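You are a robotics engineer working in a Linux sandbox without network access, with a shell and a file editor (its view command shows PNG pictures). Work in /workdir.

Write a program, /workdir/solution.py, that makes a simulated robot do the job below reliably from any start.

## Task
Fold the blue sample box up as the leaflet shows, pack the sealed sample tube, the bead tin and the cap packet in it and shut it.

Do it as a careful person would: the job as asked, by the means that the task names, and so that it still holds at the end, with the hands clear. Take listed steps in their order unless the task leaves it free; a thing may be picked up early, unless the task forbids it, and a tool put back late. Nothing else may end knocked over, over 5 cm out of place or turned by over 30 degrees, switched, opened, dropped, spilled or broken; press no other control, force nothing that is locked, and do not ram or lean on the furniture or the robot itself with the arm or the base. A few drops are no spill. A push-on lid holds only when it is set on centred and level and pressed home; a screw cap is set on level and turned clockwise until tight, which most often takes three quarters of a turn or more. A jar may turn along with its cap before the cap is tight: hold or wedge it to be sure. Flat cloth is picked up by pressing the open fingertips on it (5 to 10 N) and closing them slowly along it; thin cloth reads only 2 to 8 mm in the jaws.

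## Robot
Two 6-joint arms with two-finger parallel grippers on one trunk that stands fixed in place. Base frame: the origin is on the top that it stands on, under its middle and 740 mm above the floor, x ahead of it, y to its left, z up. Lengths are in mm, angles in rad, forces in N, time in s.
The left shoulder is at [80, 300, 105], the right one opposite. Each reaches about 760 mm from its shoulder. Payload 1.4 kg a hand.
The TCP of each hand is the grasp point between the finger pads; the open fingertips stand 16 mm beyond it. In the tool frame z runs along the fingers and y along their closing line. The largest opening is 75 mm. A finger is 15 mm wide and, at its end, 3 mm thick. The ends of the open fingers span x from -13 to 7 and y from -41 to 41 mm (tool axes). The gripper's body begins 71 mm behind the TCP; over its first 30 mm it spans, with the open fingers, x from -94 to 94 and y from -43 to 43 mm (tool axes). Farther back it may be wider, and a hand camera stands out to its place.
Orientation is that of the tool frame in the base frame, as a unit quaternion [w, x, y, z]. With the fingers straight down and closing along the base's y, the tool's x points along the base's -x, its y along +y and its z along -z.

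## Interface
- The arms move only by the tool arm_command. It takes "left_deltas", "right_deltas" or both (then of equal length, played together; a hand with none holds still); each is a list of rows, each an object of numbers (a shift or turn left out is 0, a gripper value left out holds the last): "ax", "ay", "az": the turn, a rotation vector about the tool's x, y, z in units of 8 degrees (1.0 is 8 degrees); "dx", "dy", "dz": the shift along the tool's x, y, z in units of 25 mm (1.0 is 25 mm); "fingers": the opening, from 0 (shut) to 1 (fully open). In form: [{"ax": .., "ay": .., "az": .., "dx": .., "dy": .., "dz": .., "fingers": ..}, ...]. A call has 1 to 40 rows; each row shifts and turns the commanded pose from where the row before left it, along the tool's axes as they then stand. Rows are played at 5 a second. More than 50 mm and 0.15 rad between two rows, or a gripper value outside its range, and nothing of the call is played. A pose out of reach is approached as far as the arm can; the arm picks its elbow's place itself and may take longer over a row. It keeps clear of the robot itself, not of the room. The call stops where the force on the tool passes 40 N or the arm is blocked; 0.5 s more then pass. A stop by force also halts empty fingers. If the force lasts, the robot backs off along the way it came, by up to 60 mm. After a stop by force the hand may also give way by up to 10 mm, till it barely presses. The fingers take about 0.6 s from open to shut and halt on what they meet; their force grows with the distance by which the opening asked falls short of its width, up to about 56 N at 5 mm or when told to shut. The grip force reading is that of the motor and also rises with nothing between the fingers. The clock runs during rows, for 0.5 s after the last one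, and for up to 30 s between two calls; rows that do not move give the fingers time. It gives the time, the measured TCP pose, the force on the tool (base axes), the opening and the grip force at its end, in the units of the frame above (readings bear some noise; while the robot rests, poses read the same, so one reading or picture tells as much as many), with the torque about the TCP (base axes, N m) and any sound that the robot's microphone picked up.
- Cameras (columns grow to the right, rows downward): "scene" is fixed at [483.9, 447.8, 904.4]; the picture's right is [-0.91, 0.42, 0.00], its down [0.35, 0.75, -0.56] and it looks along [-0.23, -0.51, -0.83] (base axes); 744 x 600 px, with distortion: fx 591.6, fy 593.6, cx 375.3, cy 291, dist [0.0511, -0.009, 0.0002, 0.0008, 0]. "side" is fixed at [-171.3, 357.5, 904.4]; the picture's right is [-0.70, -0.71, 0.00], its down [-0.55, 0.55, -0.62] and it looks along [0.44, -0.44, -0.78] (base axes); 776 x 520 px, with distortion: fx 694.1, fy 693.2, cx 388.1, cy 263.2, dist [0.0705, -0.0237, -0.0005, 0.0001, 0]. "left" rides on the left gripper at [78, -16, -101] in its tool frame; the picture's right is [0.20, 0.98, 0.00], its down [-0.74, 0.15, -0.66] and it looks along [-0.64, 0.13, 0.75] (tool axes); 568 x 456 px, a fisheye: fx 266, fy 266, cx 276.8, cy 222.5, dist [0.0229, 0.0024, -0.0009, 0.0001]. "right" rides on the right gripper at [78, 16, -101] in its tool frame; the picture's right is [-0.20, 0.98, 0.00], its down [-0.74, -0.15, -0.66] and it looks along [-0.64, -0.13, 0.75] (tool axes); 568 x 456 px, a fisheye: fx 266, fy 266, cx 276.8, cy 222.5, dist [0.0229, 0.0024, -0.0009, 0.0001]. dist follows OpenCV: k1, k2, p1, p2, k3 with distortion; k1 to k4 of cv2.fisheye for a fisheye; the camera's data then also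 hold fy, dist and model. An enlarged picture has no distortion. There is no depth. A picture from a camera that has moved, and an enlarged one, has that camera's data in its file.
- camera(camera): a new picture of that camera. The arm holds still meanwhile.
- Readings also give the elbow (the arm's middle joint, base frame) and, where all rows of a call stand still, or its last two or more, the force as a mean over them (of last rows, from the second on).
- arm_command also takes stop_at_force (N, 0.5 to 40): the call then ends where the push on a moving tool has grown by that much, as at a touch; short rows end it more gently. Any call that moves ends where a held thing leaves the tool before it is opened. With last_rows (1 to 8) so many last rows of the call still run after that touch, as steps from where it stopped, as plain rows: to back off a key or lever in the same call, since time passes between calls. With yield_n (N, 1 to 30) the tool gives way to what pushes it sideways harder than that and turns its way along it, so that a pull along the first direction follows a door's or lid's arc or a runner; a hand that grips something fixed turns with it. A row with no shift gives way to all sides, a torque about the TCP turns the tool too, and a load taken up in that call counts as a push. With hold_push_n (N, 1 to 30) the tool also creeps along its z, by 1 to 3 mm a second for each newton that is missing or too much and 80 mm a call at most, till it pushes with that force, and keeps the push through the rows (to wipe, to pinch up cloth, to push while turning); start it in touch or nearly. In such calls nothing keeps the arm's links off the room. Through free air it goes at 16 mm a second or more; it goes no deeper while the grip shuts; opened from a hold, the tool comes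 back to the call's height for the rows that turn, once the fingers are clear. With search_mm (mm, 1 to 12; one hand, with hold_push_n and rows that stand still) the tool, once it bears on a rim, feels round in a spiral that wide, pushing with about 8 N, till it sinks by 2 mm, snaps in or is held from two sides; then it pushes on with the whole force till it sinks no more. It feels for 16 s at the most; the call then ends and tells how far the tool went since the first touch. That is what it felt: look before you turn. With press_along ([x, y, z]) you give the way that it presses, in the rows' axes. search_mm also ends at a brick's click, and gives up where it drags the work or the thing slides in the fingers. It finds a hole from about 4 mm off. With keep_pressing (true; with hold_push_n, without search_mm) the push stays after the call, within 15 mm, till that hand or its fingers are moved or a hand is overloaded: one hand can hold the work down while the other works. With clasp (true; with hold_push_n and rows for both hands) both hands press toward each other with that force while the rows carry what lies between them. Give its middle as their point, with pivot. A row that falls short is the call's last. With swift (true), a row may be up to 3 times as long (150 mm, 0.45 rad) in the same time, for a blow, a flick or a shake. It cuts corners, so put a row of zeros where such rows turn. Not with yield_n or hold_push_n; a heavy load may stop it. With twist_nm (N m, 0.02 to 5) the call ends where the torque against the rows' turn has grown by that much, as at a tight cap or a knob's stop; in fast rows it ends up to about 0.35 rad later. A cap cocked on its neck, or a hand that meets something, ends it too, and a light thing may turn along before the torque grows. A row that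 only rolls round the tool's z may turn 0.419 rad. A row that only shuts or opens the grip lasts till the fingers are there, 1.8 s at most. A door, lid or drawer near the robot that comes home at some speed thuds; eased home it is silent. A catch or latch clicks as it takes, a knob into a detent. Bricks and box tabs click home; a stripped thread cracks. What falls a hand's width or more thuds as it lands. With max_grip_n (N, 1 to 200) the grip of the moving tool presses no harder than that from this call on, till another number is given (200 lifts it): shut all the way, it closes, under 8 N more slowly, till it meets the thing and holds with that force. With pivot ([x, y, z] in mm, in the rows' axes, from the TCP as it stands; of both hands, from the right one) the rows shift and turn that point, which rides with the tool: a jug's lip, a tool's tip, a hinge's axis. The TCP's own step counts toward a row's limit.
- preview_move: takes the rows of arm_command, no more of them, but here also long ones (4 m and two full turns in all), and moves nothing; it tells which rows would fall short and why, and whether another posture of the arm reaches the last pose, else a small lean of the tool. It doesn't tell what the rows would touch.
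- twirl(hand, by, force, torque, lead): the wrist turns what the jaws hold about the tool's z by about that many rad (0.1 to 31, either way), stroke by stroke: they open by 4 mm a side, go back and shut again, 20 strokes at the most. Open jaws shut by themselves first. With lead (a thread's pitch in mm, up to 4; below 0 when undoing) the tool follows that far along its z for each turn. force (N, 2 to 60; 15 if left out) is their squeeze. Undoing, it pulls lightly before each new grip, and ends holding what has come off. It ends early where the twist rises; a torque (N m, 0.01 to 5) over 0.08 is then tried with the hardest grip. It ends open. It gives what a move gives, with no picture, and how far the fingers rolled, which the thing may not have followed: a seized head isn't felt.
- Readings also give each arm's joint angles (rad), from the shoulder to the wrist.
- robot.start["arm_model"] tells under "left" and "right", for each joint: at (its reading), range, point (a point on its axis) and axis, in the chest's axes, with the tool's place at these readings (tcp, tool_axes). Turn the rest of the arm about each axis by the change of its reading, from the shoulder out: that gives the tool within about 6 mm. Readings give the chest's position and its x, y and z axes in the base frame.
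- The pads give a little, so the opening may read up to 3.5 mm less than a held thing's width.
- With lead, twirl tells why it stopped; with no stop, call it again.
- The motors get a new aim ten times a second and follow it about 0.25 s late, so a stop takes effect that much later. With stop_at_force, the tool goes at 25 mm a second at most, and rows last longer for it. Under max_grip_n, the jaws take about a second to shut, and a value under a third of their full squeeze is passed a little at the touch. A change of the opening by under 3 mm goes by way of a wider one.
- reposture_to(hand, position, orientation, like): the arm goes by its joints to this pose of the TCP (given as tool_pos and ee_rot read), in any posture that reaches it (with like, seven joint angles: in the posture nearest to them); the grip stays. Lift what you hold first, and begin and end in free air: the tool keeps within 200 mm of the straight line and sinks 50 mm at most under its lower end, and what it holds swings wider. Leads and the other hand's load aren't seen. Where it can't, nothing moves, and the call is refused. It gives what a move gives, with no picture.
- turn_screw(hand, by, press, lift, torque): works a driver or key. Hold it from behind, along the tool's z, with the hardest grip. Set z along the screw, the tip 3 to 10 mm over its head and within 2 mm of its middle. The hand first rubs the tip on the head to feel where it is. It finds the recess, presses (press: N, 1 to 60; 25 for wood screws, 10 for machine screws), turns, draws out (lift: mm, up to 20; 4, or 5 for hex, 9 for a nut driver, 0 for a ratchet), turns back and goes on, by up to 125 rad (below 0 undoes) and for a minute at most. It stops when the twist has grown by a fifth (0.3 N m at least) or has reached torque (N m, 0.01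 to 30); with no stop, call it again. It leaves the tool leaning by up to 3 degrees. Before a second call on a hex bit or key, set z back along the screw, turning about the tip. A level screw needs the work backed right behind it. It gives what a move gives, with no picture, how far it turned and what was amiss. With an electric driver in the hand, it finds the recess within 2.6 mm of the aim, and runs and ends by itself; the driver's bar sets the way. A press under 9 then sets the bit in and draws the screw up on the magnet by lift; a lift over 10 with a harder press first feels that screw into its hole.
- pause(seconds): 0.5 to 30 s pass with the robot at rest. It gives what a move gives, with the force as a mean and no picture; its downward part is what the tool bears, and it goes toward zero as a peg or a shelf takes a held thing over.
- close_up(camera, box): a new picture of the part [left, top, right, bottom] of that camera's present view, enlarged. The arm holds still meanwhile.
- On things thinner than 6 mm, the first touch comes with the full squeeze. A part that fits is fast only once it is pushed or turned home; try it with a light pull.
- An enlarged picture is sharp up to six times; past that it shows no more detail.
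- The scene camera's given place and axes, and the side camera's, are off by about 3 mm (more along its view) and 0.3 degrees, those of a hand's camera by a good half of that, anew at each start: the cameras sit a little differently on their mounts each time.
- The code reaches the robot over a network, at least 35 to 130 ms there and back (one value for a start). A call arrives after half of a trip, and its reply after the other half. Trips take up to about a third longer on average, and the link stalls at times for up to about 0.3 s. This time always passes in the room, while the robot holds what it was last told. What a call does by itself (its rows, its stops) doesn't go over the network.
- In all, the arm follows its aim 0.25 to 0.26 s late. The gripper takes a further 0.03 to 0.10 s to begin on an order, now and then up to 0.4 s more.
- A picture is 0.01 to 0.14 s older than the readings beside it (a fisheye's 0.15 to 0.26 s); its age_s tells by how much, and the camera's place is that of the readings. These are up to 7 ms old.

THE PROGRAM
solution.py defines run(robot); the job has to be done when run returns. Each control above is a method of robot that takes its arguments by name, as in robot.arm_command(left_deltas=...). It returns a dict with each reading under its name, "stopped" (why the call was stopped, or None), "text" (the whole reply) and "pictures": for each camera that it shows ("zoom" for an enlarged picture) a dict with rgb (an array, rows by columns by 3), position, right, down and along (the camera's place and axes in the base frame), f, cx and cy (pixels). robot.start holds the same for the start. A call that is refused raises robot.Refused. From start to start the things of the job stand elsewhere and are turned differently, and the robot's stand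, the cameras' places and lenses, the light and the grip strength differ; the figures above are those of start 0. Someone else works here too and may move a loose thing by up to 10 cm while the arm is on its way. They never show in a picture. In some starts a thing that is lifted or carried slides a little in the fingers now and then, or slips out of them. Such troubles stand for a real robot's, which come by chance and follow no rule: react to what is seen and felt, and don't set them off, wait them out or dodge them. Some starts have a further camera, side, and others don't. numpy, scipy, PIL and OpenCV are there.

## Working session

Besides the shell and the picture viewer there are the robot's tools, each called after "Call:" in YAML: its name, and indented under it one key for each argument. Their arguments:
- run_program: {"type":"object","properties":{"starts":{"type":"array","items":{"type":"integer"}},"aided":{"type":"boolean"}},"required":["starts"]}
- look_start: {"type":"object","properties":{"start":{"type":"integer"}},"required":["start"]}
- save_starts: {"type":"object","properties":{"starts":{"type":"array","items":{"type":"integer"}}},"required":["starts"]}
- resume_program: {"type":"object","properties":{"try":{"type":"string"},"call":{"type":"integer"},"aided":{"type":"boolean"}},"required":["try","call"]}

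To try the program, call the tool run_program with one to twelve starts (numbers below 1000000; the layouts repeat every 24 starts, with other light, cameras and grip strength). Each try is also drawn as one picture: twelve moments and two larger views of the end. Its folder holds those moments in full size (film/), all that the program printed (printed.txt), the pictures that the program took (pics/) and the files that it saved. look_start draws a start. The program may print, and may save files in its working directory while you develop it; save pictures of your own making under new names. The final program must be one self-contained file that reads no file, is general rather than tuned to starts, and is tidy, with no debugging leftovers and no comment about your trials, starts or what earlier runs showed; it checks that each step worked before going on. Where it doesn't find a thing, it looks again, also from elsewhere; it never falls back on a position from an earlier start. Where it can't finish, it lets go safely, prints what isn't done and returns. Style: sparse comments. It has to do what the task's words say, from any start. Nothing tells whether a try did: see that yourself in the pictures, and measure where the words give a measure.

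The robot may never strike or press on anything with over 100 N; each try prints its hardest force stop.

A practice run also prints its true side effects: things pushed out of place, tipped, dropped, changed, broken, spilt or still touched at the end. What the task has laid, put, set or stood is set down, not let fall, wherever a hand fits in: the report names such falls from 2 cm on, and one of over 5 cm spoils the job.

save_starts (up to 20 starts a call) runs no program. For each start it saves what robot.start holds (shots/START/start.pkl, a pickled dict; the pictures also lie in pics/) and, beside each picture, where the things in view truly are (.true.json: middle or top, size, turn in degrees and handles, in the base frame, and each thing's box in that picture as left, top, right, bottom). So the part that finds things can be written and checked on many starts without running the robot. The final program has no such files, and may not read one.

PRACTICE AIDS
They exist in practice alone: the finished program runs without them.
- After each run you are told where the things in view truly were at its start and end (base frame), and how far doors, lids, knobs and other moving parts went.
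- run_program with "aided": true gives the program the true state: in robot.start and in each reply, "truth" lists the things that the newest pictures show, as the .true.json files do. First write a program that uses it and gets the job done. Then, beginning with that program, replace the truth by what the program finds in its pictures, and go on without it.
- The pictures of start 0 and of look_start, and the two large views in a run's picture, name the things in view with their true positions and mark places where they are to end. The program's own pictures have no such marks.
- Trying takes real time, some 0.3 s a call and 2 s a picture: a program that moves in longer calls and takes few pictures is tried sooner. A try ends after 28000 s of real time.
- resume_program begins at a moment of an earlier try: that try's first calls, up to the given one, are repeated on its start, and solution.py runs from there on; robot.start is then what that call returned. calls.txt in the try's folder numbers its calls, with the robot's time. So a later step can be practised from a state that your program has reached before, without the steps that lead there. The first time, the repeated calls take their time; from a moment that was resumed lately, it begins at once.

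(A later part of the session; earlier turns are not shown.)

Call:
run_program:
  starts: [48,51,53,54,55,58,59,60,65,67,69,70]
  aided: true

```text
start 48: the program ran to its end; ended at 1178 s after 588 calls; force stops 1, the hardest at 40 N; side effects: sample box lid is still touched; picture: runs/080_start48/film.png
truly, at the start (base frame, mm): blue sample box middle [228.0, -192.0, 2.0], turned 176.0 degrees; sealed sample tube middle [299.0, 214.0, 21.0], turned -21.0 degrees; blue sample box inside top [228.0, -194.0, 3.0], turned 176.0 degrees; bead tin middle [225.0, 140.0, 18.0], turned -21.0 degrees; cap packet middle [304.0, 109.0, 18.0], turned -17.0 degrees; blue sample box left back ear middle [324.0, -289.0, 2.0], turned to 0.0 degrees (shut 90.0, open 0.0); blue sample box left lid wing middle [308.0, -377.0, 2.0], turned to 0.0 degrees (shut 90.0, open 0.0); blue sample box left side middle [331.0, -199.0, 2.0], turned to 0.0 degrees (shut 90.0, open 0.0); sample board middle [281.0, 167.0, 7.0], turned -21.0 degrees; blue sample box back wall middle [222.0, -283.0, 2.0], turned to -0.0 degrees (shut 90.0, open 0.0); blue sample box lid middle [216.0, -368.0, 2.0], turned to 0.0 degrees (shut 90.0, open 0.0); blue sample box left front ear middle [337.0, -107.0, 2.0], turned to -0.0 degrees (shut 90.0, open 0.0); blue sample box lid flap middle [210.0, -449.0, 2.0], turned to 0.0 degrees (shut 90.0, open 0.0); blue sample box front wall middle [235.0, -101.0, 2.0], turned to -0.0 degrees (shut 90.0, open 0.0); blue sample box wall top middle [236.0, -77.0, 2.0], turned to -0.0 degrees (shut 90.0, open 0.0); blue sample box right back ear middle [119.0, -275.0, 2.0], turned to 0.0 degrees (shut 90.0, open 0.0)
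truly, at the end (base frame, mm): blue sample box middle [315.0, -93.0, 2.0], turned -178.0 degrees; sealed sample tube middle [318.0, -133.0, 16.0], turned -178.0 degrees; blue sample box inside top [315.0, -95.0, 3.0], turned -178.0 degrees; bead tin middle [348.0, -75.0, 13.0], turned -48.0 degrees; cap packet middle [288.0, -70.0, 13.0], turned -88.0 degrees; blue sample box lid middle [319.0, -206.0, 97.0], turned to 26.4 degrees (shut 90.0, open 0.0); blue sample box lid flap middle [319.0, -209.0, 171.0], turned to 57.7 degrees (shut 90.0, open 0.0); blue sample box right lid wing middle [237.0, -194.0, 103.0], turned to 73.9 degrees (shut 90.0, open 0.0); blue sample box wall top middle [312.0, -27.0, 45.0], turned to 85.9 degrees (shut 90.0, open 0.0); blue sample box back wall middle [318.0, -176.0, 18.0], turned to 49.6 degrees (shut 90.0, open 0.0); blue sample box left lid wing middle [400.0, -188.0, 103.0], turned to 71.9 degrees (shut 90.0, open 0.0); blue sample box inner wall middle [312.0, -31.0, 24.0], turned to 93.1 degrees (shut 90.0, open 0.0); blue sample box front wall middle [312.0, -24.0, 23.0], turned to 89.3 degrees (shut 90.0, open 0.0); blue sample box right side middle [233.0, -96.0, 23.0], turned to 88.8 degrees (shut 90.0, open 0.0); blue sample box right back ear middle [260.0, -160.0, 23.0], turned to 92.2 degrees (shut 90.0, open 0.0); blue sample box right front ear middle [257.0, -29.0, 24.0], turned to 89.5 degrees (shut 90.0, open 0.0)
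truly, parts that move: blue sample box left back ear turns from 90 (shut) to 0 (open) degrees: 0 at the start, -21.1 to 158.8 on the way, 91.1 at the end; blue sample box left lid wing turns from 90 (shut) to 0 (open) degrees: 0 at the start, 0 to 144.4 on the way, 71.9 at the end; blue sample box left side turns from 90 (shut) to 0 (open) degrees: 0 at the start, 0 to 143.9 on the way, 88.9 at the end; blue sample box back wall turns from 90 (shut) to 0 (open) degrees: -0 at the start, -0.3 to 91.1 on the way, 49.6 at the end; blue sample box lid turns from 90 (shut) to 0 (open) degrees: 0 at the start, -0.2 to 55.2 on the way, 26.4 at the end; blue sample box left front ear turns from 90 (shut) to 0 (open) degrees: -0 at the start, -21.1 to 145.7 on the way, 89.5 at the end; blue sample box lid flap turns from 90 (shut) to 0 (open) degrees: 0 at the start, 0 to 99.3 on the way, 57.7 at the end; blue sample box front wall turns from 90 (shut) to 0 (open) degrees: -0 at the start, -0.2 to 93 on the way, 89.3 at the end

start 51: the program ran to its end; ended at 959 s after 515 calls; force stops 3, the hardest at 40 N; side effects: none; picture: runs/080_start51/film.png
truly, at the start (base frame, mm): blue sample box middle [65.0, 150.0, 2.0], turned -93.0 degrees; sealed sample tube middle [206.0, -123.0, 21.0], turned -94.0 degrees; blue sample box inside top [66.0, 150.0, 3.0], turned -93.0 degrees; bead tin middle [115.0, -75.0, 18.0], turned -94.0 degrees; cap packet middle [109.0, -158.0, 18.0], turned -90.0 degrees; box leaflet middle [510.0, 190.0, 133.0], turned -103.0 degrees; blue sample box left lid wing middle [249.0, 232.0, 2.0], turned to 0.0 degrees (shut 90.0, open 0.0); blue sample box lid flap middle [321.0, 135.0, 2.0], turned to 0.0 degrees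 (shut 90.0, open 0.0); blue sample box lid middle [241.0, 140.0, 2.0], turned to 0.0 degrees (shut 90.0, open 0.0); blue sample box left back ear middle [161.0, 248.0, 2.0], turned to 0.0 degrees (shut 90.0, open 0.0); short black tube middle [421.0, -580.0, 63.0], turned -90.0 degrees; short black tube middle [363.0, -580.0, 63.0], turned -90.0 degrees; short black tube middle [305.0, -580.0, 63.0], turned -90.0 degrees; blue sample box back wall middle [155.0, 145.0, 2.0], turned to -0.0 degrees (shut 90.0, open 0.0); blue sample box right lid wing middle [238.0, 47.0, 2.0], turned to 0.0 degrees (shut 90.0, open 0.0); sample board middle [157.0, -119.0, 7.0], turned -94.0 degrees
truly, at the end (base frame, mm): blue sample box middle [304.0, 105.0, 2.0], turned -1.0 degrees; sealed sample tube middle [300.0, 131.0, 16.0], turned -1.0 degrees; blue sample box inside top [304.0, 107.0, 3.0], turned -1.0 degrees; bead tin middle [266.0, 91.0, 13.0], turned 141.0 degrees; cap packet middle [109.0, -158.0, 18.0], turned -90.0 degrees; sample board middle [156.0, -119.0, 7.0], turned -94.0 degrees; short black tube middle [305.0, -580.0, 63.0], turned -90.0 degrees; short black tube middle [363.0, -580.0, 63.0], turned -90.0 degrees; short silver tube middle [247.0, -580.0, 63.0], turned -90.0 degrees; short black tube middle [421.0, -580.0, 63.0], turned -90.0 degrees; short black tube middle [189.0, -580.0, 63.0], turned -90.0 degrees; blue sample box left front ear middle [248.0, 41.0, 23.0], turned to 89.5 degrees (shut 90.0, open 0.0); blue sample box front wall middle [302.0, 36.0, 23.0], turned to 89.4 degrees (shut 90.0, open 0.0); blue sample box wall top middle [302.0, 39.0, 44.0], turned to 95.1 degrees (shut 90.0, open 0.0); blue sample box inner wall middle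 [302.0, 43.0, 23.0], turned to 84.6 degrees (shut 90.0, open 0.0); filler carriage middle [365.0, -700.0, 182.0], slid to 0.0 (shut 0.0, open 407.0)
truly, parts that move: blue sample box left lid wing turns from 90 (shut) to 0 (open) degrees: 0 at the start, 0 to 144.9 on the way, 84.3 at the end; blue sample box lid flap turns from 90 (shut) to 0 (open) degrees: 0 at the start, 0 to 101.6 on the way, 58.1 at the end; blue sample box lid turns from 90 (shut) to 0 (open) degrees: 0 at the start, -0.3 to 24.6 on the way, 24.3 at the end; blue sample box left back ear turns from 90 (shut) to 0 (open) degrees: 0 at the start, -16.5 to 157 on the way, 89 at the end; blue sample box back wall turns from 90 (shut) to 0 (open) degrees: -0 at the start, -0.2 to 83.8 on the way, 38.6 at the end; blue sample box right lid wing turns from 90 (shut) to 0 (open) degrees: 0 at the start, -0.5 to 159 on the way, 91.6 at the end; blue sample box right back ear turns from 90 (shut) to 0 (open) degrees: 0 at the start, -25.3 to 160.6 on the way, 91 at the end; blue sample box right side turns from 90 (shut) to 0 (open) degrees: 0 at the start, 0 to 145.8 on the way, 89.9 at the end

start 53: the program ran to its end; ended at 1340 s after 664 calls; force stops 6, the hardest at 40 N; side effects: sealed sample tube was let fall 3 cm into its place; picture: runs/080_start53/film.png
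truly, at the start (base frame, mm): blue sample box middle [236.0, -178.0, 2.0], turned 96.0 degrees; sealed sample tube middle [308.0, 148.0, 21.0], turned -75.0 degrees; blue sample box inside top [234.0, -178.0, 3.0], turned 96.0 degrees; bead tin middle [206.0, 165.0, 18.0], turned -75.0 degrees; cap packet middle [228.0, 84.0, 18.0], turned -71.0 degrees; blue sample box left front ear middle [339.0, -270.0, 2.0], turned to -0.0 degrees (shut 90.0, open 0.0); blue sample box inner wall middle [375.0, -162.0, 2.0], turned to 0.0 degrees (shut 90.0, open 0.0); blue sample box wall top middle [351.0, -165.0, 2.0], turned to -0.0 degrees (shut 90.0, open 0.0); blue sample box front wall middle [326.0, -168.0, 2.0], turned to -0.0 degrees (shut 90.0, open 0.0); blue sample box left side middle [247.0, -280.0, 2.0], turned to 0.0 degrees (shut 90.0, open 0.0); sample board middle [261.0, 136.0, 7.0], turned -75.0 degrees; blue sample box left back ear middle [158.0, -290.0, 2.0], turned to 0.0 degrees (shut 90.0, open 0.0); blue sample box right front ear middle [317.0, -65.0, 2.0], turned to -0.0 degrees (shut 90.0, open 0.0); blue sample box back wall middle [146.0, -188.0, 2.0], turned to -0.0 degrees (shut 90.0, open 0.0); blue sample box right side middle [224.0, -75.0, 2.0], turned to 0.0 degrees (shut 90.0, open 0.0); blue sample box left lid wing middle [68.0, -290.0, 2.0], turned to 0.0 degrees (shut 90.0, open 0.0)
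truly, at the end (base frame, mm): blue sample box middle [327.0, -98.0, 2.0], turned -178.0 degrees; sealed sample tube middle [329.0, -138.0, 16.0], turned 3.0 degrees; blue sample box inside top [327.0, -100.0, 3.0], turned -178.0 degrees; bead tin middle [363.0, -76.0, 13.0], turned -100.0 degrees; cap packet middle [297.0, -79.0, 13.0], turned -89.0 degrees; blue sample box lid middle [332.0, -212.0, 96.0], turned to 28.8 degrees (shut 90.0, open 0.0); blue sample box lid flap middle [332.0, -214.0, 169.0], turned to 60.8 degrees (shut 90.0, open 0.0); blue sample box right lid wing middle [250.0, -200.0, 102.0], turned to 75.8 degrees (shut 90.0, open 0.0); blue sample box wall top middle [325.0, -32.0, 44.0], turned to 94.0 degrees (shut 90.0, open 0.0); blue sample box left lid wing middle [408.0, -194.0, 102.0], turned to 92.1 degrees (shut 90.0, open 0.0); blue sample box back wall middle [331.0, -182.0, 18.0], turned to 47.6 degrees (shut 90.0, open 0.0); blue sample box inner wall middle [325.0, -36.0, 23.0], turned to 85.0 degrees (shut 90.0, open 0.0); blue sample box front wall middle [325.0, -29.0, 23.0], turned to 89.3 degrees (shut 90.0, open 0.0); blue sample box right side middle [246.0, -102.0, 23.0], turned to 89.6 degrees (shut 90.0, open 0.0); blue sample box right back ear middle [273.0, -166.0, 23.0], turned to 90.3 degrees (shut 90.0, open 0.0); blue sample box right front ear middle [270.0, -35.0, 23.0], turned to 89.5 degrees (shut 90.0, open 0.0)
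truly, parts that move: blue sample box left front ear turns from 90 (shut) to 0 (open) degrees: -0 at the start, -15.9 to 151.1 on the way, 89.5 at the end; blue sample box inner wall turns from 90 (shut) to 0 (open) degrees: 0 at the start, 0 to 97.4 on the way, 85 at the end; blue sample box wall top turns from 90 (shut) to 0 (open) degrees: -0 at the start, -0 to 132.6 on the way, 94 at the end; blue sample box front wall turns from 90 (shut) to 0 (open) degrees: -0 at the start, -0.2 to 95.3 on the way, 89.3 at the end; blue sample box left side turns from 90 (shut) to 0 (open) degrees: 0 at the start, 0 to 141.7 on the way, 89.7 at the end; blue sample box left back ear turns from 90 (shut) to 0 (open) degrees: 0 at the start, -15.8 to 162 on the way, 92.7 at the end; blue sample box right front ear turns from 90 (shut) to 0 (open) degrees: -0 at the start, -27.9 to 143.7 on the way, 89.5 at the end; blue sample box back wall turns from 90 (shut) to 0 (open) degrees: -0 at the start, -0.3 to 91.3 on the way, 47.6 at the end

start 54: the program ran to its end; ended at 1062 s after 525 calls; force stops 1, the hardest at 40 N; side effects: none; picture: runs/080_start54/film.png
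truly, at the start (base frame, mm): blue sample box middle [203.0, -123.0, 2.0], turned 168.0 degrees; sealed sample tube middle [274.0, 372.0, 21.0], turned 9.0 degrees; blue sample box inside top [203.0, -125.0, 3.0], turned 168.0 degrees; bead tin middle [247.0, 271.0, 18.0], turned 9.0 degrees; cap packet middle [330.0, 284.0, 18.0], turned 13.0 degrees; sample board middle [282.0, 322.0, 7.0], turned 9.0 degrees; blue sample box left back ear middle [284.0, -233.0, 2.0], turned to 0.0 degrees (shut 90.0, open 0.0); blue sample box left lid wing middle [256.0, -318.0, 2.0], turned to 0.0 degrees (shut 90.0, open 0.0); blue sample box left side middle [304.0, -145.0, 2.0], turned to 0.0 degrees (shut 90.0, open 0.0); blue sample box back wall middle [184.0, -212.0, 2.0], turned to -0.0 degrees (shut 90.0, open 0.0); blue sample box lid middle [166.0, -295.0, 2.0], turned to 0.0 degrees (shut 90.0, open 0.0); blue sample box left front ear middle [323.0, -54.0, 2.0], turned to -0.0 degrees (shut 90.0, open 0.0); green wiping cloth middle [242.0, -518.0, 19.0], its own corners [[267.0, -587.0, 1.0], [330.0, -507.0, 19.0], [292.0, -480.0, 19.0], [179.0, -600.0, 1.0]], 28% lying open; blue sample box lid flap middle [148.0, -374.0, 2.0], turned to 0.0 degrees (shut 90.0, open 0.0); blue sample box front wall middle [222.0, -34.0, 2.0], turned to -0.0 degrees (shut 90.0, open 0.0); blue sample box right lid wing middle [74.0, -278.0, 2.0], turned to 0.0 degrees (shut 90.0, open 0.0)
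truly, at the end (base frame, mm): blue sample box middle [324.0, -114.0, 2.0], turned -179.0 degrees; sealed sample tube middle [274.0, 372.0, 21.0], turned 9.0 degrees; blue sample box inside top [324.0, -116.0, 3.0], turned -179.0 degrees; bead tin middle [247.0, 271.0, 18.0], turned 9.0 degrees; cap packet middle [330.0, 284.0, 18.0], turned 13.0 degrees; blue sample box wall top middle [323.0, -48.0, 46.0], turned to 73.2 degrees (shut 90.0, open 0.0); blue sample box inner wall middle [323.0, -52.0, 25.0], turned to 105.5 degrees (shut 90.0, open 0.0); blue sample box front wall middle [323.0, -45.0, 23.0], turned to 89.6 degrees (shut 90.0, open 0.0); blue sample box back wall middle [325.0, -205.0, 2.0], turned to 0.1 degrees (shut 90.0, open 0.0); blue sample box left back ear middle [382.0, -178.0, 24.0], turned to 91.7 degrees (shut 90.0, open 0.0); blue sample box right back ear middle [267.0, -180.0, 24.0], turned to 91.1 degrees (shut 90.0, open 0.0); blue sample box right front ear middle [268.0, -49.0, 24.0], turned to 89.6 degrees (shut 90.0, open 0.0); blue sample box left front ear middle [378.0, -48.0, 24.0], turned to 89.6 degrees (shut 90.0, open 0.0); blue sample box right side middle [242.0, -115.0, 23.0], turned to 88.3 degrees (shut 90.0, open 0.0); blue sample box left side middle [406.0, -113.0, 23.0], turned to 88.3 degrees (shut 90.0, open 0.0); blue sample box lid middle [326.0, -290.0, 2.0], turned to -0.1 degrees (shut 90.0, open 0.0)
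truly, parts that move: blue sample box left back ear turns from 90 (shut) to 0 (open) degrees: 0 at the start, -24.8 to 161 on the way, 91.7 at the end; blue sample box left lid wing turns from 90 (shut) to 0 (open) degrees: 0 at the start, 0 to 0.2 on the way, 0.1 at the end; blue sample box left side turns from 90 (shut) to 0 (open) degrees: 0 at the start, 0 to 147.3 on the way, 88.3 at the end; blue sample box back wall turns from 90 (shut) to 0 (open) degrees: -0 at the start, -0.3 to 0.2 on the way, 0.1 at the end; blue sample box lid turns from 90 (shut) to 0 (open) degrees: 0 at the start, -0.2 to 0.6 on the way, -0.1 at the end; blue sample box left front ear turns from 90 (shut) to 0 (open) degrees: -0 at the start, -24.5 to 147 on the way, 89.6 at the end; blue sample box lid flap turns from 90 (shut) to 0 (open) degrees: 0 at the start, 0 to 0 on the way, 0 at the end; blue sample box front wall turns from 90 (shut) to 0 (open) degrees: -0 at the start, -0.1 to 93.8 on the way, 89.6 at the end

start 55: the program ran to its end; ended at 880 s after 451 calls; force stops 2, the hardest at 42 N; side effects: none; picture: runs/080_start55/film.png
truly, at the start (base frame, mm): blue sample box middle [245.0, -133.0, 2.0], turned 150.0 degrees; sealed sample tube middle [253.0, 155.0, 21.0], turned -88.0 degrees; blue sample box inside top [244.0, -135.0, 3.0], turned 150.0 degrees; bead tin middle [156.0, 193.0, 18.0], turned -88.0 degrees; cap packet middle [159.0, 109.0, 18.0], turned -84.0 degrees; blue sample box left back ear middle [288.0, -263.0, 2.0], turned to 0.0 degrees (shut 90.0, open 0.0); blue sample box left side middle [334.0, -185.0, 2.0], turned to 0.0 degrees (shut 90.0, open 0.0); blue sample box left lid wing middle [235.0,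 -335.0, 2.0], turned to 0.0 degrees (shut 90.0, open 0.0); blue sample box left front ear middle [381.0, -105.0, 2.0], turned to -0.0 degrees (shut 90.0, open 0.0); blue sample box back wall middle [199.0, -211.0, 2.0], turned to -0.0 degrees (shut 90.0, open 0.0); sample board middle [203.0, 153.0, 7.0], turned -88.0 degrees; blue sample box lid middle [156.0, -285.0, 2.0], turned to 0.0 degrees (shut 90.0, open 0.0); green wiping cloth middle [242.0, -518.0, 19.0], its own corners [[267.0, -587.0, 1.0], [330.0, -507.0, 19.0], [292.0, -480.0, 19.0], [179.0, -600.0, 1.0]], 28% lying open; blue sample box front wall middle [291.0, -55.0, 2.0], turned to -0.0 degrees (shut 90.0, open 0.0); blue sample box wall top middle [303.0, -33.0, 2.0], turned to -0.0 degrees (shut 90.0, open 0.0); blue sample box lid flap middle [115.0, -355.0, 2.0], turned to 0.0 degrees (shut 90.0, open 0.0)
truly, at the end (base frame, mm): blue sample box middle [317.0, -96.0, 2.0], turned 179.0 degrees; blue sample box inside top [317.0, -97.0, 3.0], turned 179.0 degrees; green wiping cloth middle [242.0, -518.0, 19.0], its own corners [[267.0, -587.0, 1.0], [330.0, -507.0, 19.0], [292.0, -480.0, 19.0], [179.0, -600.0, 1.0]], 28% lying open; blue sample box back wall middle [316.0, -166.0, 23.0], turned to 87.1 degrees (shut 90.0, open 0.0); blue sample box right back ear middle [259.0, -161.0, 23.0], turned to 89.3 degrees (shut 90.0, open 0.0); blue sample box left back ear middle [373.0, -162.0, 23.0], turned to 89.5 degrees (shut 90.0, open 0.0); sample board middle [203.0, 153.0, 7.0], turned -88.0 degrees; yellow wiping cloth middle [8.0, -514.0, 16.0], its own corners [[98.0, -496.0, 12.0], [63.0, -422.0, 1.0], [-35.0, -432.0, 2.0], [-19.0, -614.0, 1.0]], 36% lying open; blue sample box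 lid middle [317.0, -103.0, 44.0], turned to 93.8 degrees (shut 90.0, open 0.0); short black tube middle [111.0, 680.0, 63.0], turned 90.0 degrees; blue sample box right lid wing middle [239.0, -99.0, 27.0], turned to 87.7 degrees (shut 90.0, open 0.0); blue sample box left lid wing middle [395.0, -101.0, 27.0], turned to 87.4 degrees (shut 90.0, open 0.0); blue sample box right side middle [235.0, -95.0, 23.0], turned to 89.3 degrees (shut 90.0, open 0.0); blue sample box left side middle [399.0, -96.0, 23.0], turned to 89.3 degrees (shut 90.0, open 0.0); short silver tube middle [53.0, 680.0, 63.0], turned 90.0 degrees; blue sample box lid flap middle [317.0, -38.0, 25.0], turned to 85.7 degrees (shut 90.0, open 0.0)
truly, parts that move: blue sample box left back ear turns from 90 (shut) to 0 (open) degrees: 0 at the start, -21.6 to 159.8 on the way, 89.5 at the end; blue sample box left side turns from 90 (shut) to 0 (open) degrees: 0 at the start, 0 to 143.9 on the way, 89.3 at the end; blue sample box left lid wing turns from 90 (shut) to 0 (open) degrees: 0 at the start, -0.1 to 150.2 on the way, 87.4 at the end; blue sample box left front ear turns from 90 (shut) to 0 (open) degrees: -0 at the start, -21.6 to 151.7 on the way, 89.5 at the end; blue sample box back wall turns from 90 (shut) to 0 (open) degrees: -0 at the start, -0.2 to 90.6 on the way, 87.1 at the end; blue sample box lid turns from 90 (shut) to 0 (open) degrees: 0 at the start, -0.2 to 93.8 on the way, 93.8 at the end; blue sample box front wall turns from 90 (shut) to 0 (open) degrees: -0 at the start, -0.2 to 94.6 on the way, 89.3 at the end; blue sample box wall top turns from 90 (shut) to 0 (open) degrees: -0 at the start, -0 to 125.1 on the way, 84.3 at the end

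start 58: the program ran to its end; ended at 777 s after 407 calls; force stops 1, the hardest at 40 N; side effects: none; picture: runs/080_start58/film.png
truly, at the start (base frame, mm): blue sample box middle [260.0, -163.0, 2.0], turned 152.0 degrees; sealed sample tube middle [202.0, 194.0, 21.0], turned 105.0 degrees; blue sample box inside top [259.0, -164.0, 3.0], turned 152.0 degrees; bead tin middle [306.0, 178.0, 18.0], turned 105.0 degrees; cap packet middle [284.0, 259.0, 18.0], turned 109.0 degrees; blue sample box left back ear middle [309.0, -290.0, 2.0], turned to 0.0 degrees (shut 90.0, open 0.0); blue sample box left side middle [351.0, -211.0, 2.0], turned to 0.0 degrees (shut 90.0, open 0.0); blue sample box left lid wing middle [259.0, -364.0, 2.0], turned to 0.0 degrees (shut 90.0, open 0.0); blue sample box left front ear middle [394.0, -128.0, 2.0], turned to -0.0 degrees (shut 90.0, open 0.0); sample board middle [251.0, 207.0, 7.0], turned 105.0 degrees; blue sample box back wall middle [218.0, -243.0, 2.0], turned to -0.0 degrees (shut 90.0, open 0.0); blue sample box lid middle [178.0, -319.0, 2.0], turned to 0.0 degrees (shut 90.0, open 0.0); blue sample box front wall middle [302.0, -82.0, 2.0], turned to -0.0 degrees (shut 90.0, open 0.0); blue sample box wall top middle [313.0, -60.0, 2.0], turned to -0.0 degrees (shut 90.0, open 0.0); blue sample box inner wall middle [325.0, -39.0, 2.0], turned to 0.0 degrees (shut 90.0, open 0.0); blue sample box lid flap middle [140.0, -391.0, 2.0], turned to 0.0 degrees (shut 90.0, open 0.0)
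truly, at the end (base frame, mm): blue sample box middle [293.0, -109.0, 2.0], turned -179.0 degrees; blue sample box inside top [293.0, -111.0, 3.0], turned -179.0 degrees; bead tin middle [328.0, -86.0, 13.0], turned 15.0 degrees; cap packet middle [263.0, -87.0, 13.0], turned 90.0 degrees; green wiping cloth middle [242.0, -618.0, 19.0], its own corners [[267.0, -687.0, 1.0], [330.0, -607.0, 19.0], [292.0, -580.0, 19.0], [179.0, -700.0, 1.0]], 28% lying open; sample board middle [251.0, 207.0, 7.0], turned 105.0 degrees; short black tube middle [111.0, 580.0, 63.0], turned 90.0 degrees; blue sample box back wall middle [293.0, -179.0, 23.0], turned to 88.3 degrees (shut 90.0, open 0.0); blue sample box left back ear middle [351.0, -174.0, 23.0], turned to 91.1 degrees (shut 90.0, open 0.0); blue sample box right back ear middle [236.0, -175.0, 23.0], turned to 91.1 degrees (shut 90.0, open 0.0); short silver tube middle [53.0, 580.0, 63.0], turned 90.0 degrees; blue sample box lid middle [293.0, -115.0, 42.0], turned to 93.6 degrees (shut 90.0, open 0.0); blue sample box left lid wing middle [370.0, -112.0, 26.0], turned to 87.4 degrees (shut 90.0, open 0.0); blue sample box right lid wing middle [215.0, -114.0, 26.0], turned to 87.4 degrees (shut 90.0, open 0.0); blue sample box left side middle [374.0, -108.0, 23.0], turned to 89.4 degrees (shut 90.0, open 0.0); blue sample box right side middle [211.0, -110.0, 23.0], turned to 89.4 degrees (shut 90.0, open 0.0)
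truly, parts that move: blue sample box left back ear turns from 90 (shut) to 0 (open) degrees: 0 at the start, -23.9 to 158.1 on the way, 91.1 at the end; blue sample box left side turns from 90 (shut) to 0 (open) degrees: 0 at the start, 0 to 146.9 on the way, 89.4 at the end; blue sample box left lid wing turns from 90 (shut) to 0 (open) degrees: 0 at the start, -0.4 to 149.5 on the way, 87.4 at the end; blue sample box left front ear turns from 90 (shut) to 0 (open) degrees: -0 at the start, -23.5 to 148.9 on the way, 89.5 at the end; blue sample box back wall turns from 90 (shut) to 0 (open) degrees: -0 at the start, -0.3 to 90.6 on the way, 88.3 at the end; blue sample box lid turns from 90 (shut) to 0 (open) degrees: 0 at the start, -0.2 to 93.6 on the way, 93.6 at the end; blue sample box front wall turns from 90 (shut) to 0 (open) degrees: -0 at the start, -0.2 to 91.6 on the way, 89.3 at the end; blue sample box wall top turns from 90 (shut) to 0 (open) degrees: -0 at the start, -0 to 124 on the way, 84.3 at the end

start 59: the program ran to its end; ended at 1240 s after 588 calls; force stops 8, the hardest at 40 N; side effects: none; picture: runs/080_start59/film.png
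truly, at the start (base frame, mm): blue sample box middle [303.0, -231.0, 2.0], turned 158.0 degrees; sealed sample tube middle [355.0, 195.0, 21.0], turned -74.0 degrees; blue sample box inside top [303.0, -232.0, 3.0], turned 158.0 degrees; bead tin middle [252.0, 208.0, 18.0], turned -74.0 degrees; cap packet middle [275.0, 128.0, 18.0], turned -70.0 degrees; blue sample box left side middle [398.0, -270.0, 2.0], turned to 0.0 degrees (shut 90.0, open 0.0); blue sample box left back ear middle [364.0, -353.0, 2.0], turned to 0.0 degrees (shut 90.0, open 0.0); blue sample box left front ear middle [434.0, -184.0, 2.0], turned to -0.0 degrees (shut 90.0, open 0.0); blue sample box back wall middle [268.0, -315.0, 2.0], turned to -0.0 degrees (shut 90.0, open 0.0); sample board middle [307.0, 181.0, 7.0], turned -74.0 degrees; blue sample box left lid wing middle [321.0, -432.0, 2.0], turned to 0.0 degrees (shut 90.0, open 0.0); blue sample box front wall middle [338.0, -147.0, 2.0], turned to -0.0 degrees (shut 90.0, open 0.0); blue sample box wall top middle [347.0, -124.0, 2.0], turned to -0.0 degrees (shut 90.0, open 0.0); blue sample box lid middle [236.0, -394.0, 2.0], turned to 0.0 degrees (shut 90.0, open 0.0); blue sample box inner wall middle [357.0, -101.0, 2.0], turned to 0.0 degrees (shut 90.0, open 0.0); blue sample box right side middle [208.0, -191.0, 2.0], turned to 0.0 degrees (shut 90.0, open 0.0)
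truly, at the end (base frame, mm): blue sample box middle [312.0, -145.0, 2.0], turned 178.0 degrees; sealed sample tube middle [308.0, -181.0, 16.0], turned -2.0 degrees; blue sample box inside top [312.0, -147.0, 3.0], turned 178.0 degrees; bead tin middle [338.0, -123.0, 13.0], turned -166.0 degrees; cap packet middle [279.0, -122.0, 13.0], turned -92.0 degrees; short black tube middle [161.0, 530.0, 63.0], turned 90.0 degrees; short silver tube middle [103.0, 530.0, 63.0], turned 90.0 degrees; blue sample box back wall middle [309.0, -215.0, 23.0], turned to 87.2 degrees (shut 90.0, open 0.0); blue sample box left back ear middle [366.0, -213.0, 23.0], turned to 89.6 degrees (shut 90.0, open 0.0); green wiping cloth middle [292.0, -668.0, 19.0], its own corners [[317.0, -737.0, 1.0], [380.0, -657.0, 19.0], [342.0, -630.0, 19.0], [229.0, -750.0, 1.0]], 28% lying open; short black tube middle [45.0, 530.0, 63.0], turned 90.0 degrees; sample board middle [306.0, 181.0, 7.0], turned -74.0 degrees; blue sample box lid middle [311.0, -152.0, 43.0], turned to 94.5 degrees (shut 90.0, open 0.0); blue sample box right lid wing middle [235.0, -147.0, 26.0], turned to 90.4 degrees (shut 90.0, open 0.0); blue sample box left lid wing middle [389.0, -153.0, 26.0], turned to 87.4 degrees (shut 90.0, open 0.0); blue sample box right side middle [231.0, -142.0, 23.0], turned to 91.7 degrees (shut 90.0, open 0.0)
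truly, parts that move: blue sample box left side turns from 90 (shut) to 0 (open) degrees: 0 at the start, 0 to 147.5 on the way, 89.4 at the end; blue sample box left back ear turns from 90 (shut) to 0 (open) degrees: 0 at the start, -30.5 to 155.6 on the way, 89.6 at the end; blue sample box left front ear turns from 90 (shut) to 0 (open) degrees: -0 at the start, -30.6 to 139.7 on the way, 89.5 at the end; blue sample box back wall turns from 90 (shut) to 0 (open) degrees: -0 at the start, -0.2 to 90.6 on the way, 87.2 at the end; blue sample box left lid wing turns from 90 (shut) to 0 (open) degrees: 0 at the start, 0 to 145.1 on the way, 87.4 at the end; blue sample box front wall turns from 90 (shut) to 0 (open) degrees: -0 at the start, -0.2 to 93.4 on the way, 89.4 at the end; blue sample box wall top turns from 90 (shut) to 0 (open) degrees: -0 at the start, -0 to 98.7 on the way, 80.1 at the end; blue sample box lid turns from 90 (shut) to 0 (open) degrees: 0 at the start, -0.3 to 94.5 on the way, 94.5 at the end

start 60: the program ran to its end; ended at 994 s after 477 calls; force stops 3, the hardest at 40 N; side effects: none; picture: runs/080_start60/film.png
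truly, at the start (base frame, mm): blue sample box middle [309.0, -206.0, 2.0], turned -172.0 degrees; sealed sample tube middle [333.0, 35.0, 21.0], turned 164.0 degrees; blue sample box inside top [309.0, -208.0, 3.0], turned -172.0 degrees; bead tin middle [399.0, 116.0, 18.0], turned 164.0 degrees; cap packet middle [318.0, 139.0, 18.0], turned 168.0 degrees; blue sample box left back ear middle [424.0, -281.0, 2.0], turned to 0.0 degrees (shut 90.0, open 0.0); blue sample box left lid wing middle [427.0, -370.0, 2.0], turned to 0.0 degrees (shut 90.0, open 0.0); blue sample box back wall middle [322.0, -296.0, 2.0], turned to -0.0 degrees (shut 90.0, open 0.0); blue sample box lid middle [335.0, -381.0, 2.0], turned to 0.0 degrees (shut 90.0, open 0.0); blue sample box left side middle [411.0, -192.0, 2.0], turned to 0.0 degrees (shut 90.0, open 0.0); blue sample box lid flap middle [346.0, -461.0, 2.0], turned to 0.0 degrees (shut 90.0, open 0.0); blue sample box right back ear middle [220.0, -311.0, 2.0], turned to 0.0 degrees (shut 90.0, open 0.0); blue sample box right lid wing middle [243.0, -397.0, 2.0], turned to 0.0 degrees (shut 90.0, open 0.0); blue sample box left front ear middle [398.0, -100.0, 2.0], turned to -0.0 degrees (shut 90.0, open 0.0); blue sample box right side middle [207.0, -221.0, 2.0], turned to 0.0 degrees (shut 90.0, open 0.0); blue sample box front wall middle [296.0, -117.0, 2.0], turned to -0.0 degrees (shut 90.0, open 0.0)
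truly, at the end (base frame, mm): blue sample box middle [309.0, -207.0, 2.0], turned 179.0 degrees; sealed sample tube middle [304.0, -237.0, 16.0], turned 179.0 degrees; blue sample box inside top [309.0, -208.0, 3.0], turned 179.0 degrees; bead tin middle [341.0, -187.0, 13.0], turned -105.0 degrees; cap packet middle [279.0, -192.0, 13.0], turned 179.0 degrees; short black tube middle [161.0, 530.0, 63.0], turned 90.0 degrees; blue sample box back wall middle [308.0, -277.0, 23.0], turned to 87.4 degrees (shut 90.0, open 0.0); blue sample box right back ear middle [251.0, -272.0, 23.0], turned to 89.3 degrees (shut 90.0, open 0.0); blue sample box left back ear middle [365.0, -273.0, 23.0], turned to 89.4 degrees (shut 90.0, open 0.0); short silver tube middle [103.0, 530.0, 63.0], turned 90.0 degrees; blue sample box lid middle [309.0, -214.0, 41.0], turned to 95.6 degrees (shut 90.0, open 0.0); blue sample box right lid wing middle [231.0, -211.0, 25.0], turned to 87.5 degrees (shut 90.0, open 0.0); blue sample box left lid wing middle [386.0, -213.0, 25.0], turned to 88.2 degrees (shut 90.0, open 0.0); blue sample box right side middle [227.0, -206.0, 23.0], turned to 89.7 degrees (shut 90.0, open 0.0); green wiping cloth middle [292.0, -668.0, 19.0], its own corners [[317.0, -737.0, 1.0], [380.0, -657.0, 19.0], [342.0, -630.0, 19.0], [229.0, -750.0, 1.0]], 28% lying open; blue sample box left side middle [391.0, -208.0, 23.0], turned to 89.7 degrees (shut 90.0, open 0.0)
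truly, parts that move: blue sample box left back ear turns from 90 (shut) to 0 (open) degrees: 0 at the start, -25.7 to 157.7 on the way, 89.4 at the end; blue sample box left lid wing turns from 90 (shut) to 0 (open) degrees: 0 at the start, 0 to 154 on the way, 88.2 at the end; blue sample box back wall turns from 90 (shut) to 0 (open) degrees: -0 at the start, -0.3 to 90.6 on the way, 87.4 at the end; blue sample box lid turns from 90 (shut) to 0 (open) degrees: 0 at the start, -0.4 to 95.6 on the way, 95.6 at the end; blue sample box left side turns from 90 (shut) to 0 (open) degrees: 0 at the start, 0 to 145.3 on the way, 89.7 at the end; blue sample box lid flap turns from 90 (shut) to 0 (open) degrees: 0 at the start, 0 to 97.6 on the way, 84 at the end; blue sample box right back ear turns from 90 (shut) to 0 (open) degrees: 0 at the start, -13.8 to 157.2 on the way, 89.3 at the end; blue sample box right lid wing turns from 90 (shut) to 0 (open) degrees: 0 at the start, 0 to 148 on the way, 87.5 at the end

start 65: the program ran to its end; ended at 1176 s after 543 calls; force stops 1, the hardest at 48 N; side effects: none; picture: runs/080_start65/film.png
truly, at the start (base frame, mm): blue sample box middle [221.0, -198.0, 2.0], turned -155.0 degrees; sealed sample tube middle [272.0, 154.0, 21.0], turned -95.0 degrees; blue sample box inside top [222.0, -200.0, 3.0], turned -155.0 degrees; bead tin middle [180.0, 203.0, 18.0], turned -95.0 degrees; cap packet middle [173.0, 120.0, 18.0], turned -91.0 degrees; blue sample box left lid wing middle [381.0, -321.0, 2.0], turned to 0.0 degrees (shut 90.0, open 0.0); blue sample box left back ear middle [352.0, -236.0, 2.0], turned to 0.0 degrees (shut 90.0, open 0.0); blue sample box lid middle [296.0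, -358.0, 2.0], turned to 0.0 degrees (shut 90.0, open 0.0); blue sample box back wall middle [260.0, -280.0, 2.0], turned to -0.0 degrees (shut 90.0, open 0.0); blue sample box lid flap middle [331.0, -431.0, 2.0], turned to 0.0 degrees (shut 90.0, open 0.0); blue sample box left side middle [314.0, -154.0, 2.0], turned to 0.0 degrees (shut 90.0, open 0.0); blue sample box right lid wing middle [213.0, -400.0, 2.0], turned to 0.0 degrees (shut 90.0, open 0.0); sample board middle [221.0, 158.0, 7.0], turned -95.0 degrees; blue sample box right back ear middle [166.0, -324.0, 2.0], turned to 0.0 degrees (shut 90.0, open 0.0); blue sample box left front ear middle [275.0, -70.0, 2.0], turned to -0.0 degrees (shut 90.0, open 0.0); blue sample box right side middle [128.0, -242.0, 2.0], turned to 0.0 degrees (shut 90.0, open 0.0)
truly, at the end (base frame, mm): blue sample box middle [299.0, -134.0, 2.0], turned 166.0 degrees; sealed sample tube middle [272.0, 154.0, 21.0], turned -95.0 degrees; blue sample box inside top [299.0, -136.0, 3.0], turned 166.0 degrees; bead tin middle [180.0, 203.0, 18.0], turned -95.0 degrees; cap packet middle [173.0, 120.0, 18.0], turned -91.0 degrees; blue sample box wall top middle [315.0, -70.0, 45.0], turned to 84.6 degrees (shut 90.0, open 0.0); blue sample box inner wall middle [314.0, -74.0, 24.0], turned to 94.4 degrees (shut 90.0, open 0.0); blue sample box front wall middle [316.0, -67.0, 23.0], turned to 89.3 degrees (shut 90.0, open 0.0); blue sample box back wall middle [278.0, -222.0, 2.0], turned to 0.0 degrees (shut 90.0, open 0.0); blue sample box left back ear middle [339.0, -212.0, 23.0], turned to 90.6 degrees (shut 90.0, open 0.0); blue sample box right front ear middle [262.0, -57.0, 24.0], turned to 89.5 degrees (shut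 90.0, open 0.0); blue sample box right back ear middle [228.0, -183.0, 23.0], turned to 91.6 degrees (shut 90.0, open 0.0); blue sample box left front ear middle [369.0, -83.0, 24.0], turned to 89.5 degrees (shut 90.0, open 0.0); blue sample box right side middle [220.0, -114.0, 23.0], turned to 88.9 degrees (shut 90.0, open 0.0); blue sample box left side middle [379.0, -154.0, 23.0], turned to 88.9 degrees (shut 90.0, open 0.0); blue sample box lid middle [257.0, -305.0, 2.0], turned to -0.0 degrees (shut 90.0, open 0.0)
truly, parts that move: blue sample box left lid wing turns from 90 (shut) to 0 (open) degrees: 0 at the start, 0 to 0.4 on the way, 0.2 at the end; blue sample box left back ear turns from 90 (shut) to 0 (open) degrees: 0 at the start, -24.2 to 159.3 on the way, 90.6 at the end; blue sample box lid turns from 90 (shut) to 0 (open) degrees: 0 at the start, -0.3 to 0.5 on the way, -0 at the end; blue sample box back wall turns from 90 (shut) to 0 (open) degrees: -0 at the start, -0.3 to 0.3 on the way, 0 at the end; blue sample box lid flap turns from 90 (shut) to 0 (open) degrees: 0 at the start, 0 to 0 on the way, 0 at the end; blue sample box left side turns from 90 (shut) to 0 (open) degrees: 0 at the start, 0 to 144.8 on the way, 88.9 at the end; blue sample box right lid wing turns from 90 (shut) to 0 (open) degrees: 0 at the start, 0 to 0.3 on the way, 0.2 at the end; blue sample box right back ear turns from 90 (shut) to 0 (open) degrees: 0 at the start, -23.2 to 161 on the way, 91.6 at the end

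start 67: the program ran to its end; ended at 787 s after 426 calls; force stops 2, the hardest at 40 N; side effects: none; picture: runs/080_start67/film.png
truly, at the start (base frame, mm): blue sample box middle [218.0, -182.0, 2.0], turned 107.0 degrees; sealed sample tube middle [299.0, 171.0, 21.0], turned -85.0 degrees; blue sample box inside top [217.0, -182.0, 3.0], turned 107.0 degrees; bead tin middle [202.0, 205.0, 18.0], turned -85.0 degrees; cap packet middle [209.0, 121.0, 18.0], turned -81.0 degrees; blue sample box left front ear middle [337.0, -253.0, 2.0], turned to -0.0 degrees (shut 90.0, open 0.0); blue sample box left side middle [248.0, -280.0, 2.0], turned to 0.0 degrees (shut 90.0, open 0.0); blue sample box inner wall middle [353.0, -141.0, 2.0], turned to 0.0 degrees (shut 90.0, open 0.0); blue sample box wall top middle [329.0, -148.0, 2.0], turned to -0.0 degrees (shut 90.0, open 0.0); blue sample box front wall middle [305.0, -155.0, 2.0], turned to -0.0 degrees (shut 90.0, open 0.0); sample board middle [250.0, 167.0, 7.0], turned -85.0 degrees; blue sample box left back ear middle [162.0, -306.0, 2.0], turned to 0.0 degrees (shut 90.0, open 0.0); blue sample box right front ear middle [277.0, -56.0, 2.0], turned to -0.0 degrees (shut 90.0, open 0.0); blue sample box back wall middle [131.0, -208.0, 2.0], turned to -0.0 degrees (shut 90.0, open 0.0); blue sample box right side middle [189.0, -83.0, 2.0], turned to 0.0 degrees (shut 90.0, open 0.0); blue sample box left lid wing middle [74.0, -322.0, 2.0], turned to 0.0 degrees (shut 90.0, open 0.0)
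truly, at the end (base frame, mm): blue sample box middle [306.0, -117.0, 2.0], turned -180.0 degrees; blue sample box inside top [306.0, -118.0, 3.0], turned -180.0 degrees; green wiping cloth middle [242.0, -618.0, 19.0], its own corners [[267.0, -687.0, 1.0], [330.0, -607.0, 19.0], [292.0, -580.0, 19.0], [179.0, -700.0, 1.0]], 28% lying open; short black tube middle [111.0, 580.0, 63.0], turned 90.0 degrees; blue sample box back wall middle [307.0, -187.0, 23.0], turned to 87.7 degrees (shut 90.0, open 0.0); blue sample box right back ear middle [250.0, -183.0, 23.0], turned to 90.0 degrees (shut 90.0, open 0.0); sample board middle [250.0, 167.0, 7.0], turned -85.0 degrees; blue sample box lid middle [306.0, -123.0, 41.0], turned to 95.2 degrees (shut 90.0, open 0.0); blue sample box right lid wing middle [229.0, -122.0, 25.0], turned to 87.5 degrees (shut 90.0, open 0.0); blue sample box left lid wing middle [384.0, -121.0, 25.0], turned to 87.5 degrees (shut 90.0, open 0.0); blue sample box right side middle [225.0, -117.0, 23.0], turned to 89.7 degrees (shut 90.0, open 0.0); blue sample box left side middle [388.0, -116.0, 23.0], turned to 89.7 degrees (shut 90.0, open 0.0); yellow wiping cloth middle [8.0, -614.0, 16.0], its own corners [[98.0, -596.0, 12.0], [63.0, -522.0, 1.0], [-35.0, -532.0, 2.0], [-19.0, -714.0, 1.0]], 36% lying open; blue sample box wall top middle [306.0, -51.0, 45.0], turned to 81.7 degrees (shut 90.0, open 0.0); blue sample box lid flap middle [306.0, -59.0, 21.0], turned to 84.4 degrees (shut 90.0, open 0.0); blue sample box inner wall middle [306.0, -55.0, 24.0], turned to 97.2 degrees (shut 90.0, open 0.0)
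truly, parts that move: blue sample box left front ear turns from 90 (shut) to 0 (open) degrees: -0 at the start, -23.1 to 145.3 on the way, 89.5 at the end; blue sample box left side turns from 90 (shut) to 0 (open) degrees: 0 at the start, 0 to 144.4 on the way, 89.7 at the end; blue sample box inner wall turns from 90 (shut) to 0 (open) degrees: 0 at the start, 0 to 101.6 on the way, 97.2 at the end; blue sample box wall top turns from 90 (shut) to 0 (open) degrees: -0 at the start, -0 to 105.5 on the way, 81.7 at the end; blue sample box front wall turns from 90 (shut) to 0 (open) degrees: -0 at the start, -0.2 to 92.6 on the way, 89.4 at the end; blue sample box left back ear turns from 90 (shut) to 0 (open) degrees: 0 at the start, -23.1 to 158.3 on the way, 90.4 at the end; blue sample box right front ear turns from 90 (shut) to 0 (open) degrees: -0 at the start, -21.1 to 147.2 on the way, 89.5 at the end; blue sample box back wall turns from 90 (shut) to 0 (open) degrees: -0 at the start, -0.4 to 90.6 on the way, 87.7 at the end

start 69: the program ran to its end; ended at 843 s after 436 calls; force stops 2, the hardest at 43 N; side effects: none; picture: runs/080_start69/film.png
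truly, at the start (base frame, mm): blue sample box middle [225.0, -154.0, 2.0], turned 123.0 degrees; sealed sample tube middle [193.0, 187.0, 21.0], turned 81.0 degrees; blue sample box inside top [224.0, -155.0, 3.0], turned 123.0 degrees; bead tin middle [281.0, 131.0, 18.0], turned 81.0 degrees; cap packet middle [294.0, 214.0, 18.0], turned 85.0 degrees; blue sample box left front ear middle [359.0, -191.0, 2.0], turned to -0.0 degrees (shut 90.0, open 0.0); blue sample box left side middle [281.0, -241.0, 2.0], turned to 0.0 degrees (shut 90.0, open 0.0); blue sample box left back ear middle [205.0, -290.0, 2.0], turned to 0.0 degrees (shut 90.0, open 0.0); sample board middle [243.0, 179.0, 7.0], turned 81.0 degrees; blue sample box front wall middle [301.0, -105.0, 2.0], turned to -0.0 degrees (shut 90.0, open 0.0); blue sample box wall top middle [322.0, -92.0, 2.0], turned to -0.0 degrees (shut 90.0, open 0.0); blue sample box inner wall middle [343.0, -78.0, 2.0], turned to 0.0 degrees (shut 90.0, open 0.0); blue sample box back wall middle [149.0, -204.0, 2.0], turned to -0.0 degrees (shut 90.0, open 0.0); blue sample box left lid wing middle [125.0, -330.0, 2.0], turned to 0.0 degrees (shut 90.0, open 0.0); blue sample box right front ear middle [247.0, -18.0, 2.0], turned to -0.0 degrees (shut 90.0, open 0.0); blue sample box lid middle [77.0, -250.0, 2.0], turned to 0.0 degrees (shut 90.0, open 0.0)
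truly, at the end (base frame, mm): blue sample box middle [298.0, -102.0, 2.0], turned -180.0 degrees; sealed sample tube middle [296.0, -134.0, 16.0], turned -179.0 degrees; blue sample box inside top [298.0, -104.0, 3.0], turned -180.0 degrees; bead tin middle [331.0, -79.0, 13.0], turned -8.0 degrees; cap packet middle [266.0, -79.0, 13.0], turned 90.0 degrees; green wiping cloth middle [242.0, -618.0, 19.0], its own corners [[267.0, -687.0, 1.0], [330.0, -607.0, 19.0], [292.0, -580.0, 19.0], [179.0, -700.0, 1.0]], 28% lying open; sample board middle [243.0, 179.0, 7.0], turned 81.0 degrees; blue sample box back wall middle [298.0, -172.0, 23.0], turned to 87.7 degrees (shut 90.0, open 0.0); blue sample box right back ear middle [241.0, -168.0, 23.0], turned to 89.4 degrees (shut 90.0, open 0.0); blue sample box left back ear middle [356.0, -167.0, 23.0], turned to 90.4 degrees (shut 90.0, open 0.0); blue sample box lid middle [298.0, -109.0, 42.0], turned to 94.5 degrees (shut 90.0, open 0.0); blue sample box right lid wing middle [220.0, -107.0, 26.0], turned to 87.5 degrees (shut 90.0, open 0.0); blue sample box left lid wing middle [376.0, -106.0, 26.0], turned to 87.5 degrees (shut 90.0, open 0.0); blue sample box right side middle [216.0, -102.0, 23.0], turned to 89.5 degrees (shut 90.0, open 0.0); blue sample box left side middle [380.0, -101.0, 23.0], turned to 89.5 degrees (shut 90.0, open 0.0); yellow wiping cloth middle [8.0, -614.0, 16.0], its own corners [[98.0, -596.0, 12.0], [63.0, -522.0, 1.0], [-35.0, -532.0, 2.0], [-19.0, -714.0, 1.0]], 36% lying open
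truly, parts that move: blue sample box left front ear turns from 90 (shut) to 0 (open) degrees: -0 at the start, -17.5 to 147.9 on the way, 89.5 at the end; blue sample box left side turns from 90 (shut) to 0 (open) degrees: 0 at the start, 0 to 142.3 on the way, 89.5 at the end; blue sample box left back ear turns from 90 (shut) to 0 (open) degrees: 0 at the start, -17.5 to 159.2 on the way, 90.4 at the end; blue sample box front wall turns from 90 (shut) to 0 (open) degrees: -0 at the start, -0.2 to 93.1 on the way, 89.4 at the end; blue sample box wall top turns from 90 (shut) to 0 (open) degrees: -0 at the start, -0.1 to 105 on the way, 81.3 at the end; blue sample box inner wall turns from 90 (shut) to 0 (open) degrees: 0 at the start, 0 to 110.1 on the way, 97.7 at the end; blue sample box back wall turns from 90 (shut) to 0 (open) degrees: -0 at the start, -0.3 to 90.6 on the way, 87.7 at the end; blue sample box left lid wing turns from 90 (shut) to 0 (open) degrees: 0 at the start, 0 to 150.3 on the way, 87.5 at the end

start 70: the program ran to its end; ended at 1126 s after 598 calls; force stops 1, the hardest at 40 N; side effects: none; picture: runs/080_start70/film.png
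truly, at the start (base frame, mm): blue sample box middle [272.0, -221.0, 2.0], turned 154.0 degrees; sealed sample tube middle [275.0, 49.0, 21.0], turned -165.0 degrees; blue sample box inside top [271.0, -222.0, 3.0], turned 154.0 degrees; bead tin middle [290.0, 152.0, 18.0], turned -165.0 degrees; cap packet middle [209.0, 130.0, 18.0], turned -161.0 degrees; blue sample box left side middle [365.0, -265.0, 2.0], turned to 0.0 degrees (shut 90.0, open 0.0); blue sample box left back ear middle [326.0, -347.0, 2.0], turned to 0.0 degrees (shut 90.0, open 0.0); blue sample box left front ear middle [405.0, -182.0, 2.0], turned to -0.0 degrees (shut 90.0, open 0.0); blue sample box back wall middle [233.0, -303.0, 2.0], turned to -0.0 degrees (shut 90.0, open 0.0); blue sample box left lid wing middle [278.0, -422.0, 2.0], turned to 0.0 degrees (shut 90.0, open 0.0); blue sample box front wall middle [311.0, -139.0, 2.0], turned to -0.0 degrees (shut 90.0, open 0.0); blue sample box wall top middle [322.0, -117.0, 2.0], turned to -0.0 degrees (shut 90.0, open 0.0); blue sample box inner wall middle [332.0, -94.0, 2.0], turned to 0.0 degrees (shut 90.0, open 0.0); blue sample box lid middle [196.0, -380.0, 2.0], turned to 0.0 degrees (shut 90.0, open 0.0); sample board middle [261.0, 98.0, 7.0], turned -165.0 degrees; blue sample box right side middle [179.0, -176.0, 2.0], turned to 0.0 degrees (shut 90.0, open 0.0)
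truly, at the end (base frame, mm): blue sample box middle [343.0, -158.0, 2.0], turned 167.0 degrees; blue sample box inside top [343.0, -159.0, 3.0], turned 167.0 degrees; short black tube middle [161.0, 530.0, 63.0], turned 90.0 degrees; blue sample box back wall middle [327.0, -226.0, 23.0], turned to 87.2 degrees (shut 90.0, open 0.0); short silver tube middle [103.0, 530.0, 63.0], turned 90.0 degrees; blue sample box left back ear middle [384.0, -235.0, 23.0], turned to 89.4 degrees (shut 90.0, open 0.0); blue sample box right back ear middle [272.0, -209.0, 23.0], turned to 89.5 degrees (shut 90.0, open 0.0); green wiping cloth middle [292.0, -669.0, 19.0], its own corners [[317.0, -737.0, 1.0], [380.0, -658.0, 19.0], [338.0, -636.0, 14.0], [229.0, -750.0, 1.0]], 28% lying open; blue sample box lid middle [342.0, -165.0, 42.0], turned to 95.2 degrees (shut 90.0, open 0.0); short black tube middle [45.0, 530.0, 63.0], turned 90.0 degrees; blue sample box left lid wing middle [418.0, -181.0, 26.0], turned to 87.5 degrees (shut 90.0, open 0.0); blue sample box left side middle [423.0, -177.0, 23.0], turned to 89.7 degrees (shut 90.0, open 0.0); blue sample box right lid wing middle [267.0, -145.0, 26.0], turned to 87.5 degrees (shut 90.0, open 0.0); blue sample box right side middle [264.0, -139.0, 23.0], turned to 89.6 degrees (shut 90.0, open 0.0); short black tube middle [-13.0, 530.0, 63.0], turned 90.0 degrees; sample board middle [261.0, 97.0, 7.0], turned -165.0 degrees
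truly, parts that move: blue sample box left side turns from 90 (shut) to 0 (open) degrees: 0 at the start, 0 to 145.4 on the way, 89.7 at the end; blue sample box left back ear turns from 90 (shut) to 0 (open) degrees: 0 at the start, -19.9 to 159.6 on the way, 89.4 at the end; blue sample box left front ear turns from 90 (shut) to 0 (open) degrees: -0 at the start, -19.6 to 149.8 on the way, 89.5 at the end; blue sample box back wall turns from 90 (shut) to 0 (open) degrees: -0 at the start, -0.3 to 90.6 on the way, 87.2 at the end; blue sample box left lid wing turns from 90 (shut) to 0 (open) degrees: 0 at the start, 0 to 149.7 on the way, 87.5 at the end; blue sample box front wall turns from 90 (shut) to 0 (open) degrees: -0 at the start, -0.4 to 94.9 on the way, 89.3 at the end; blue sample box wall top turns from 90 (shut) to 0 (open) degrees: -0 at the start, -0 to 130.5 on the way, 85.8 at the end; blue sample box inner wall turns from 90 (shut) to 0 (open) degrees: 0 at the start, -0.8 to 97.8 on the way, 93.4 at the end
```

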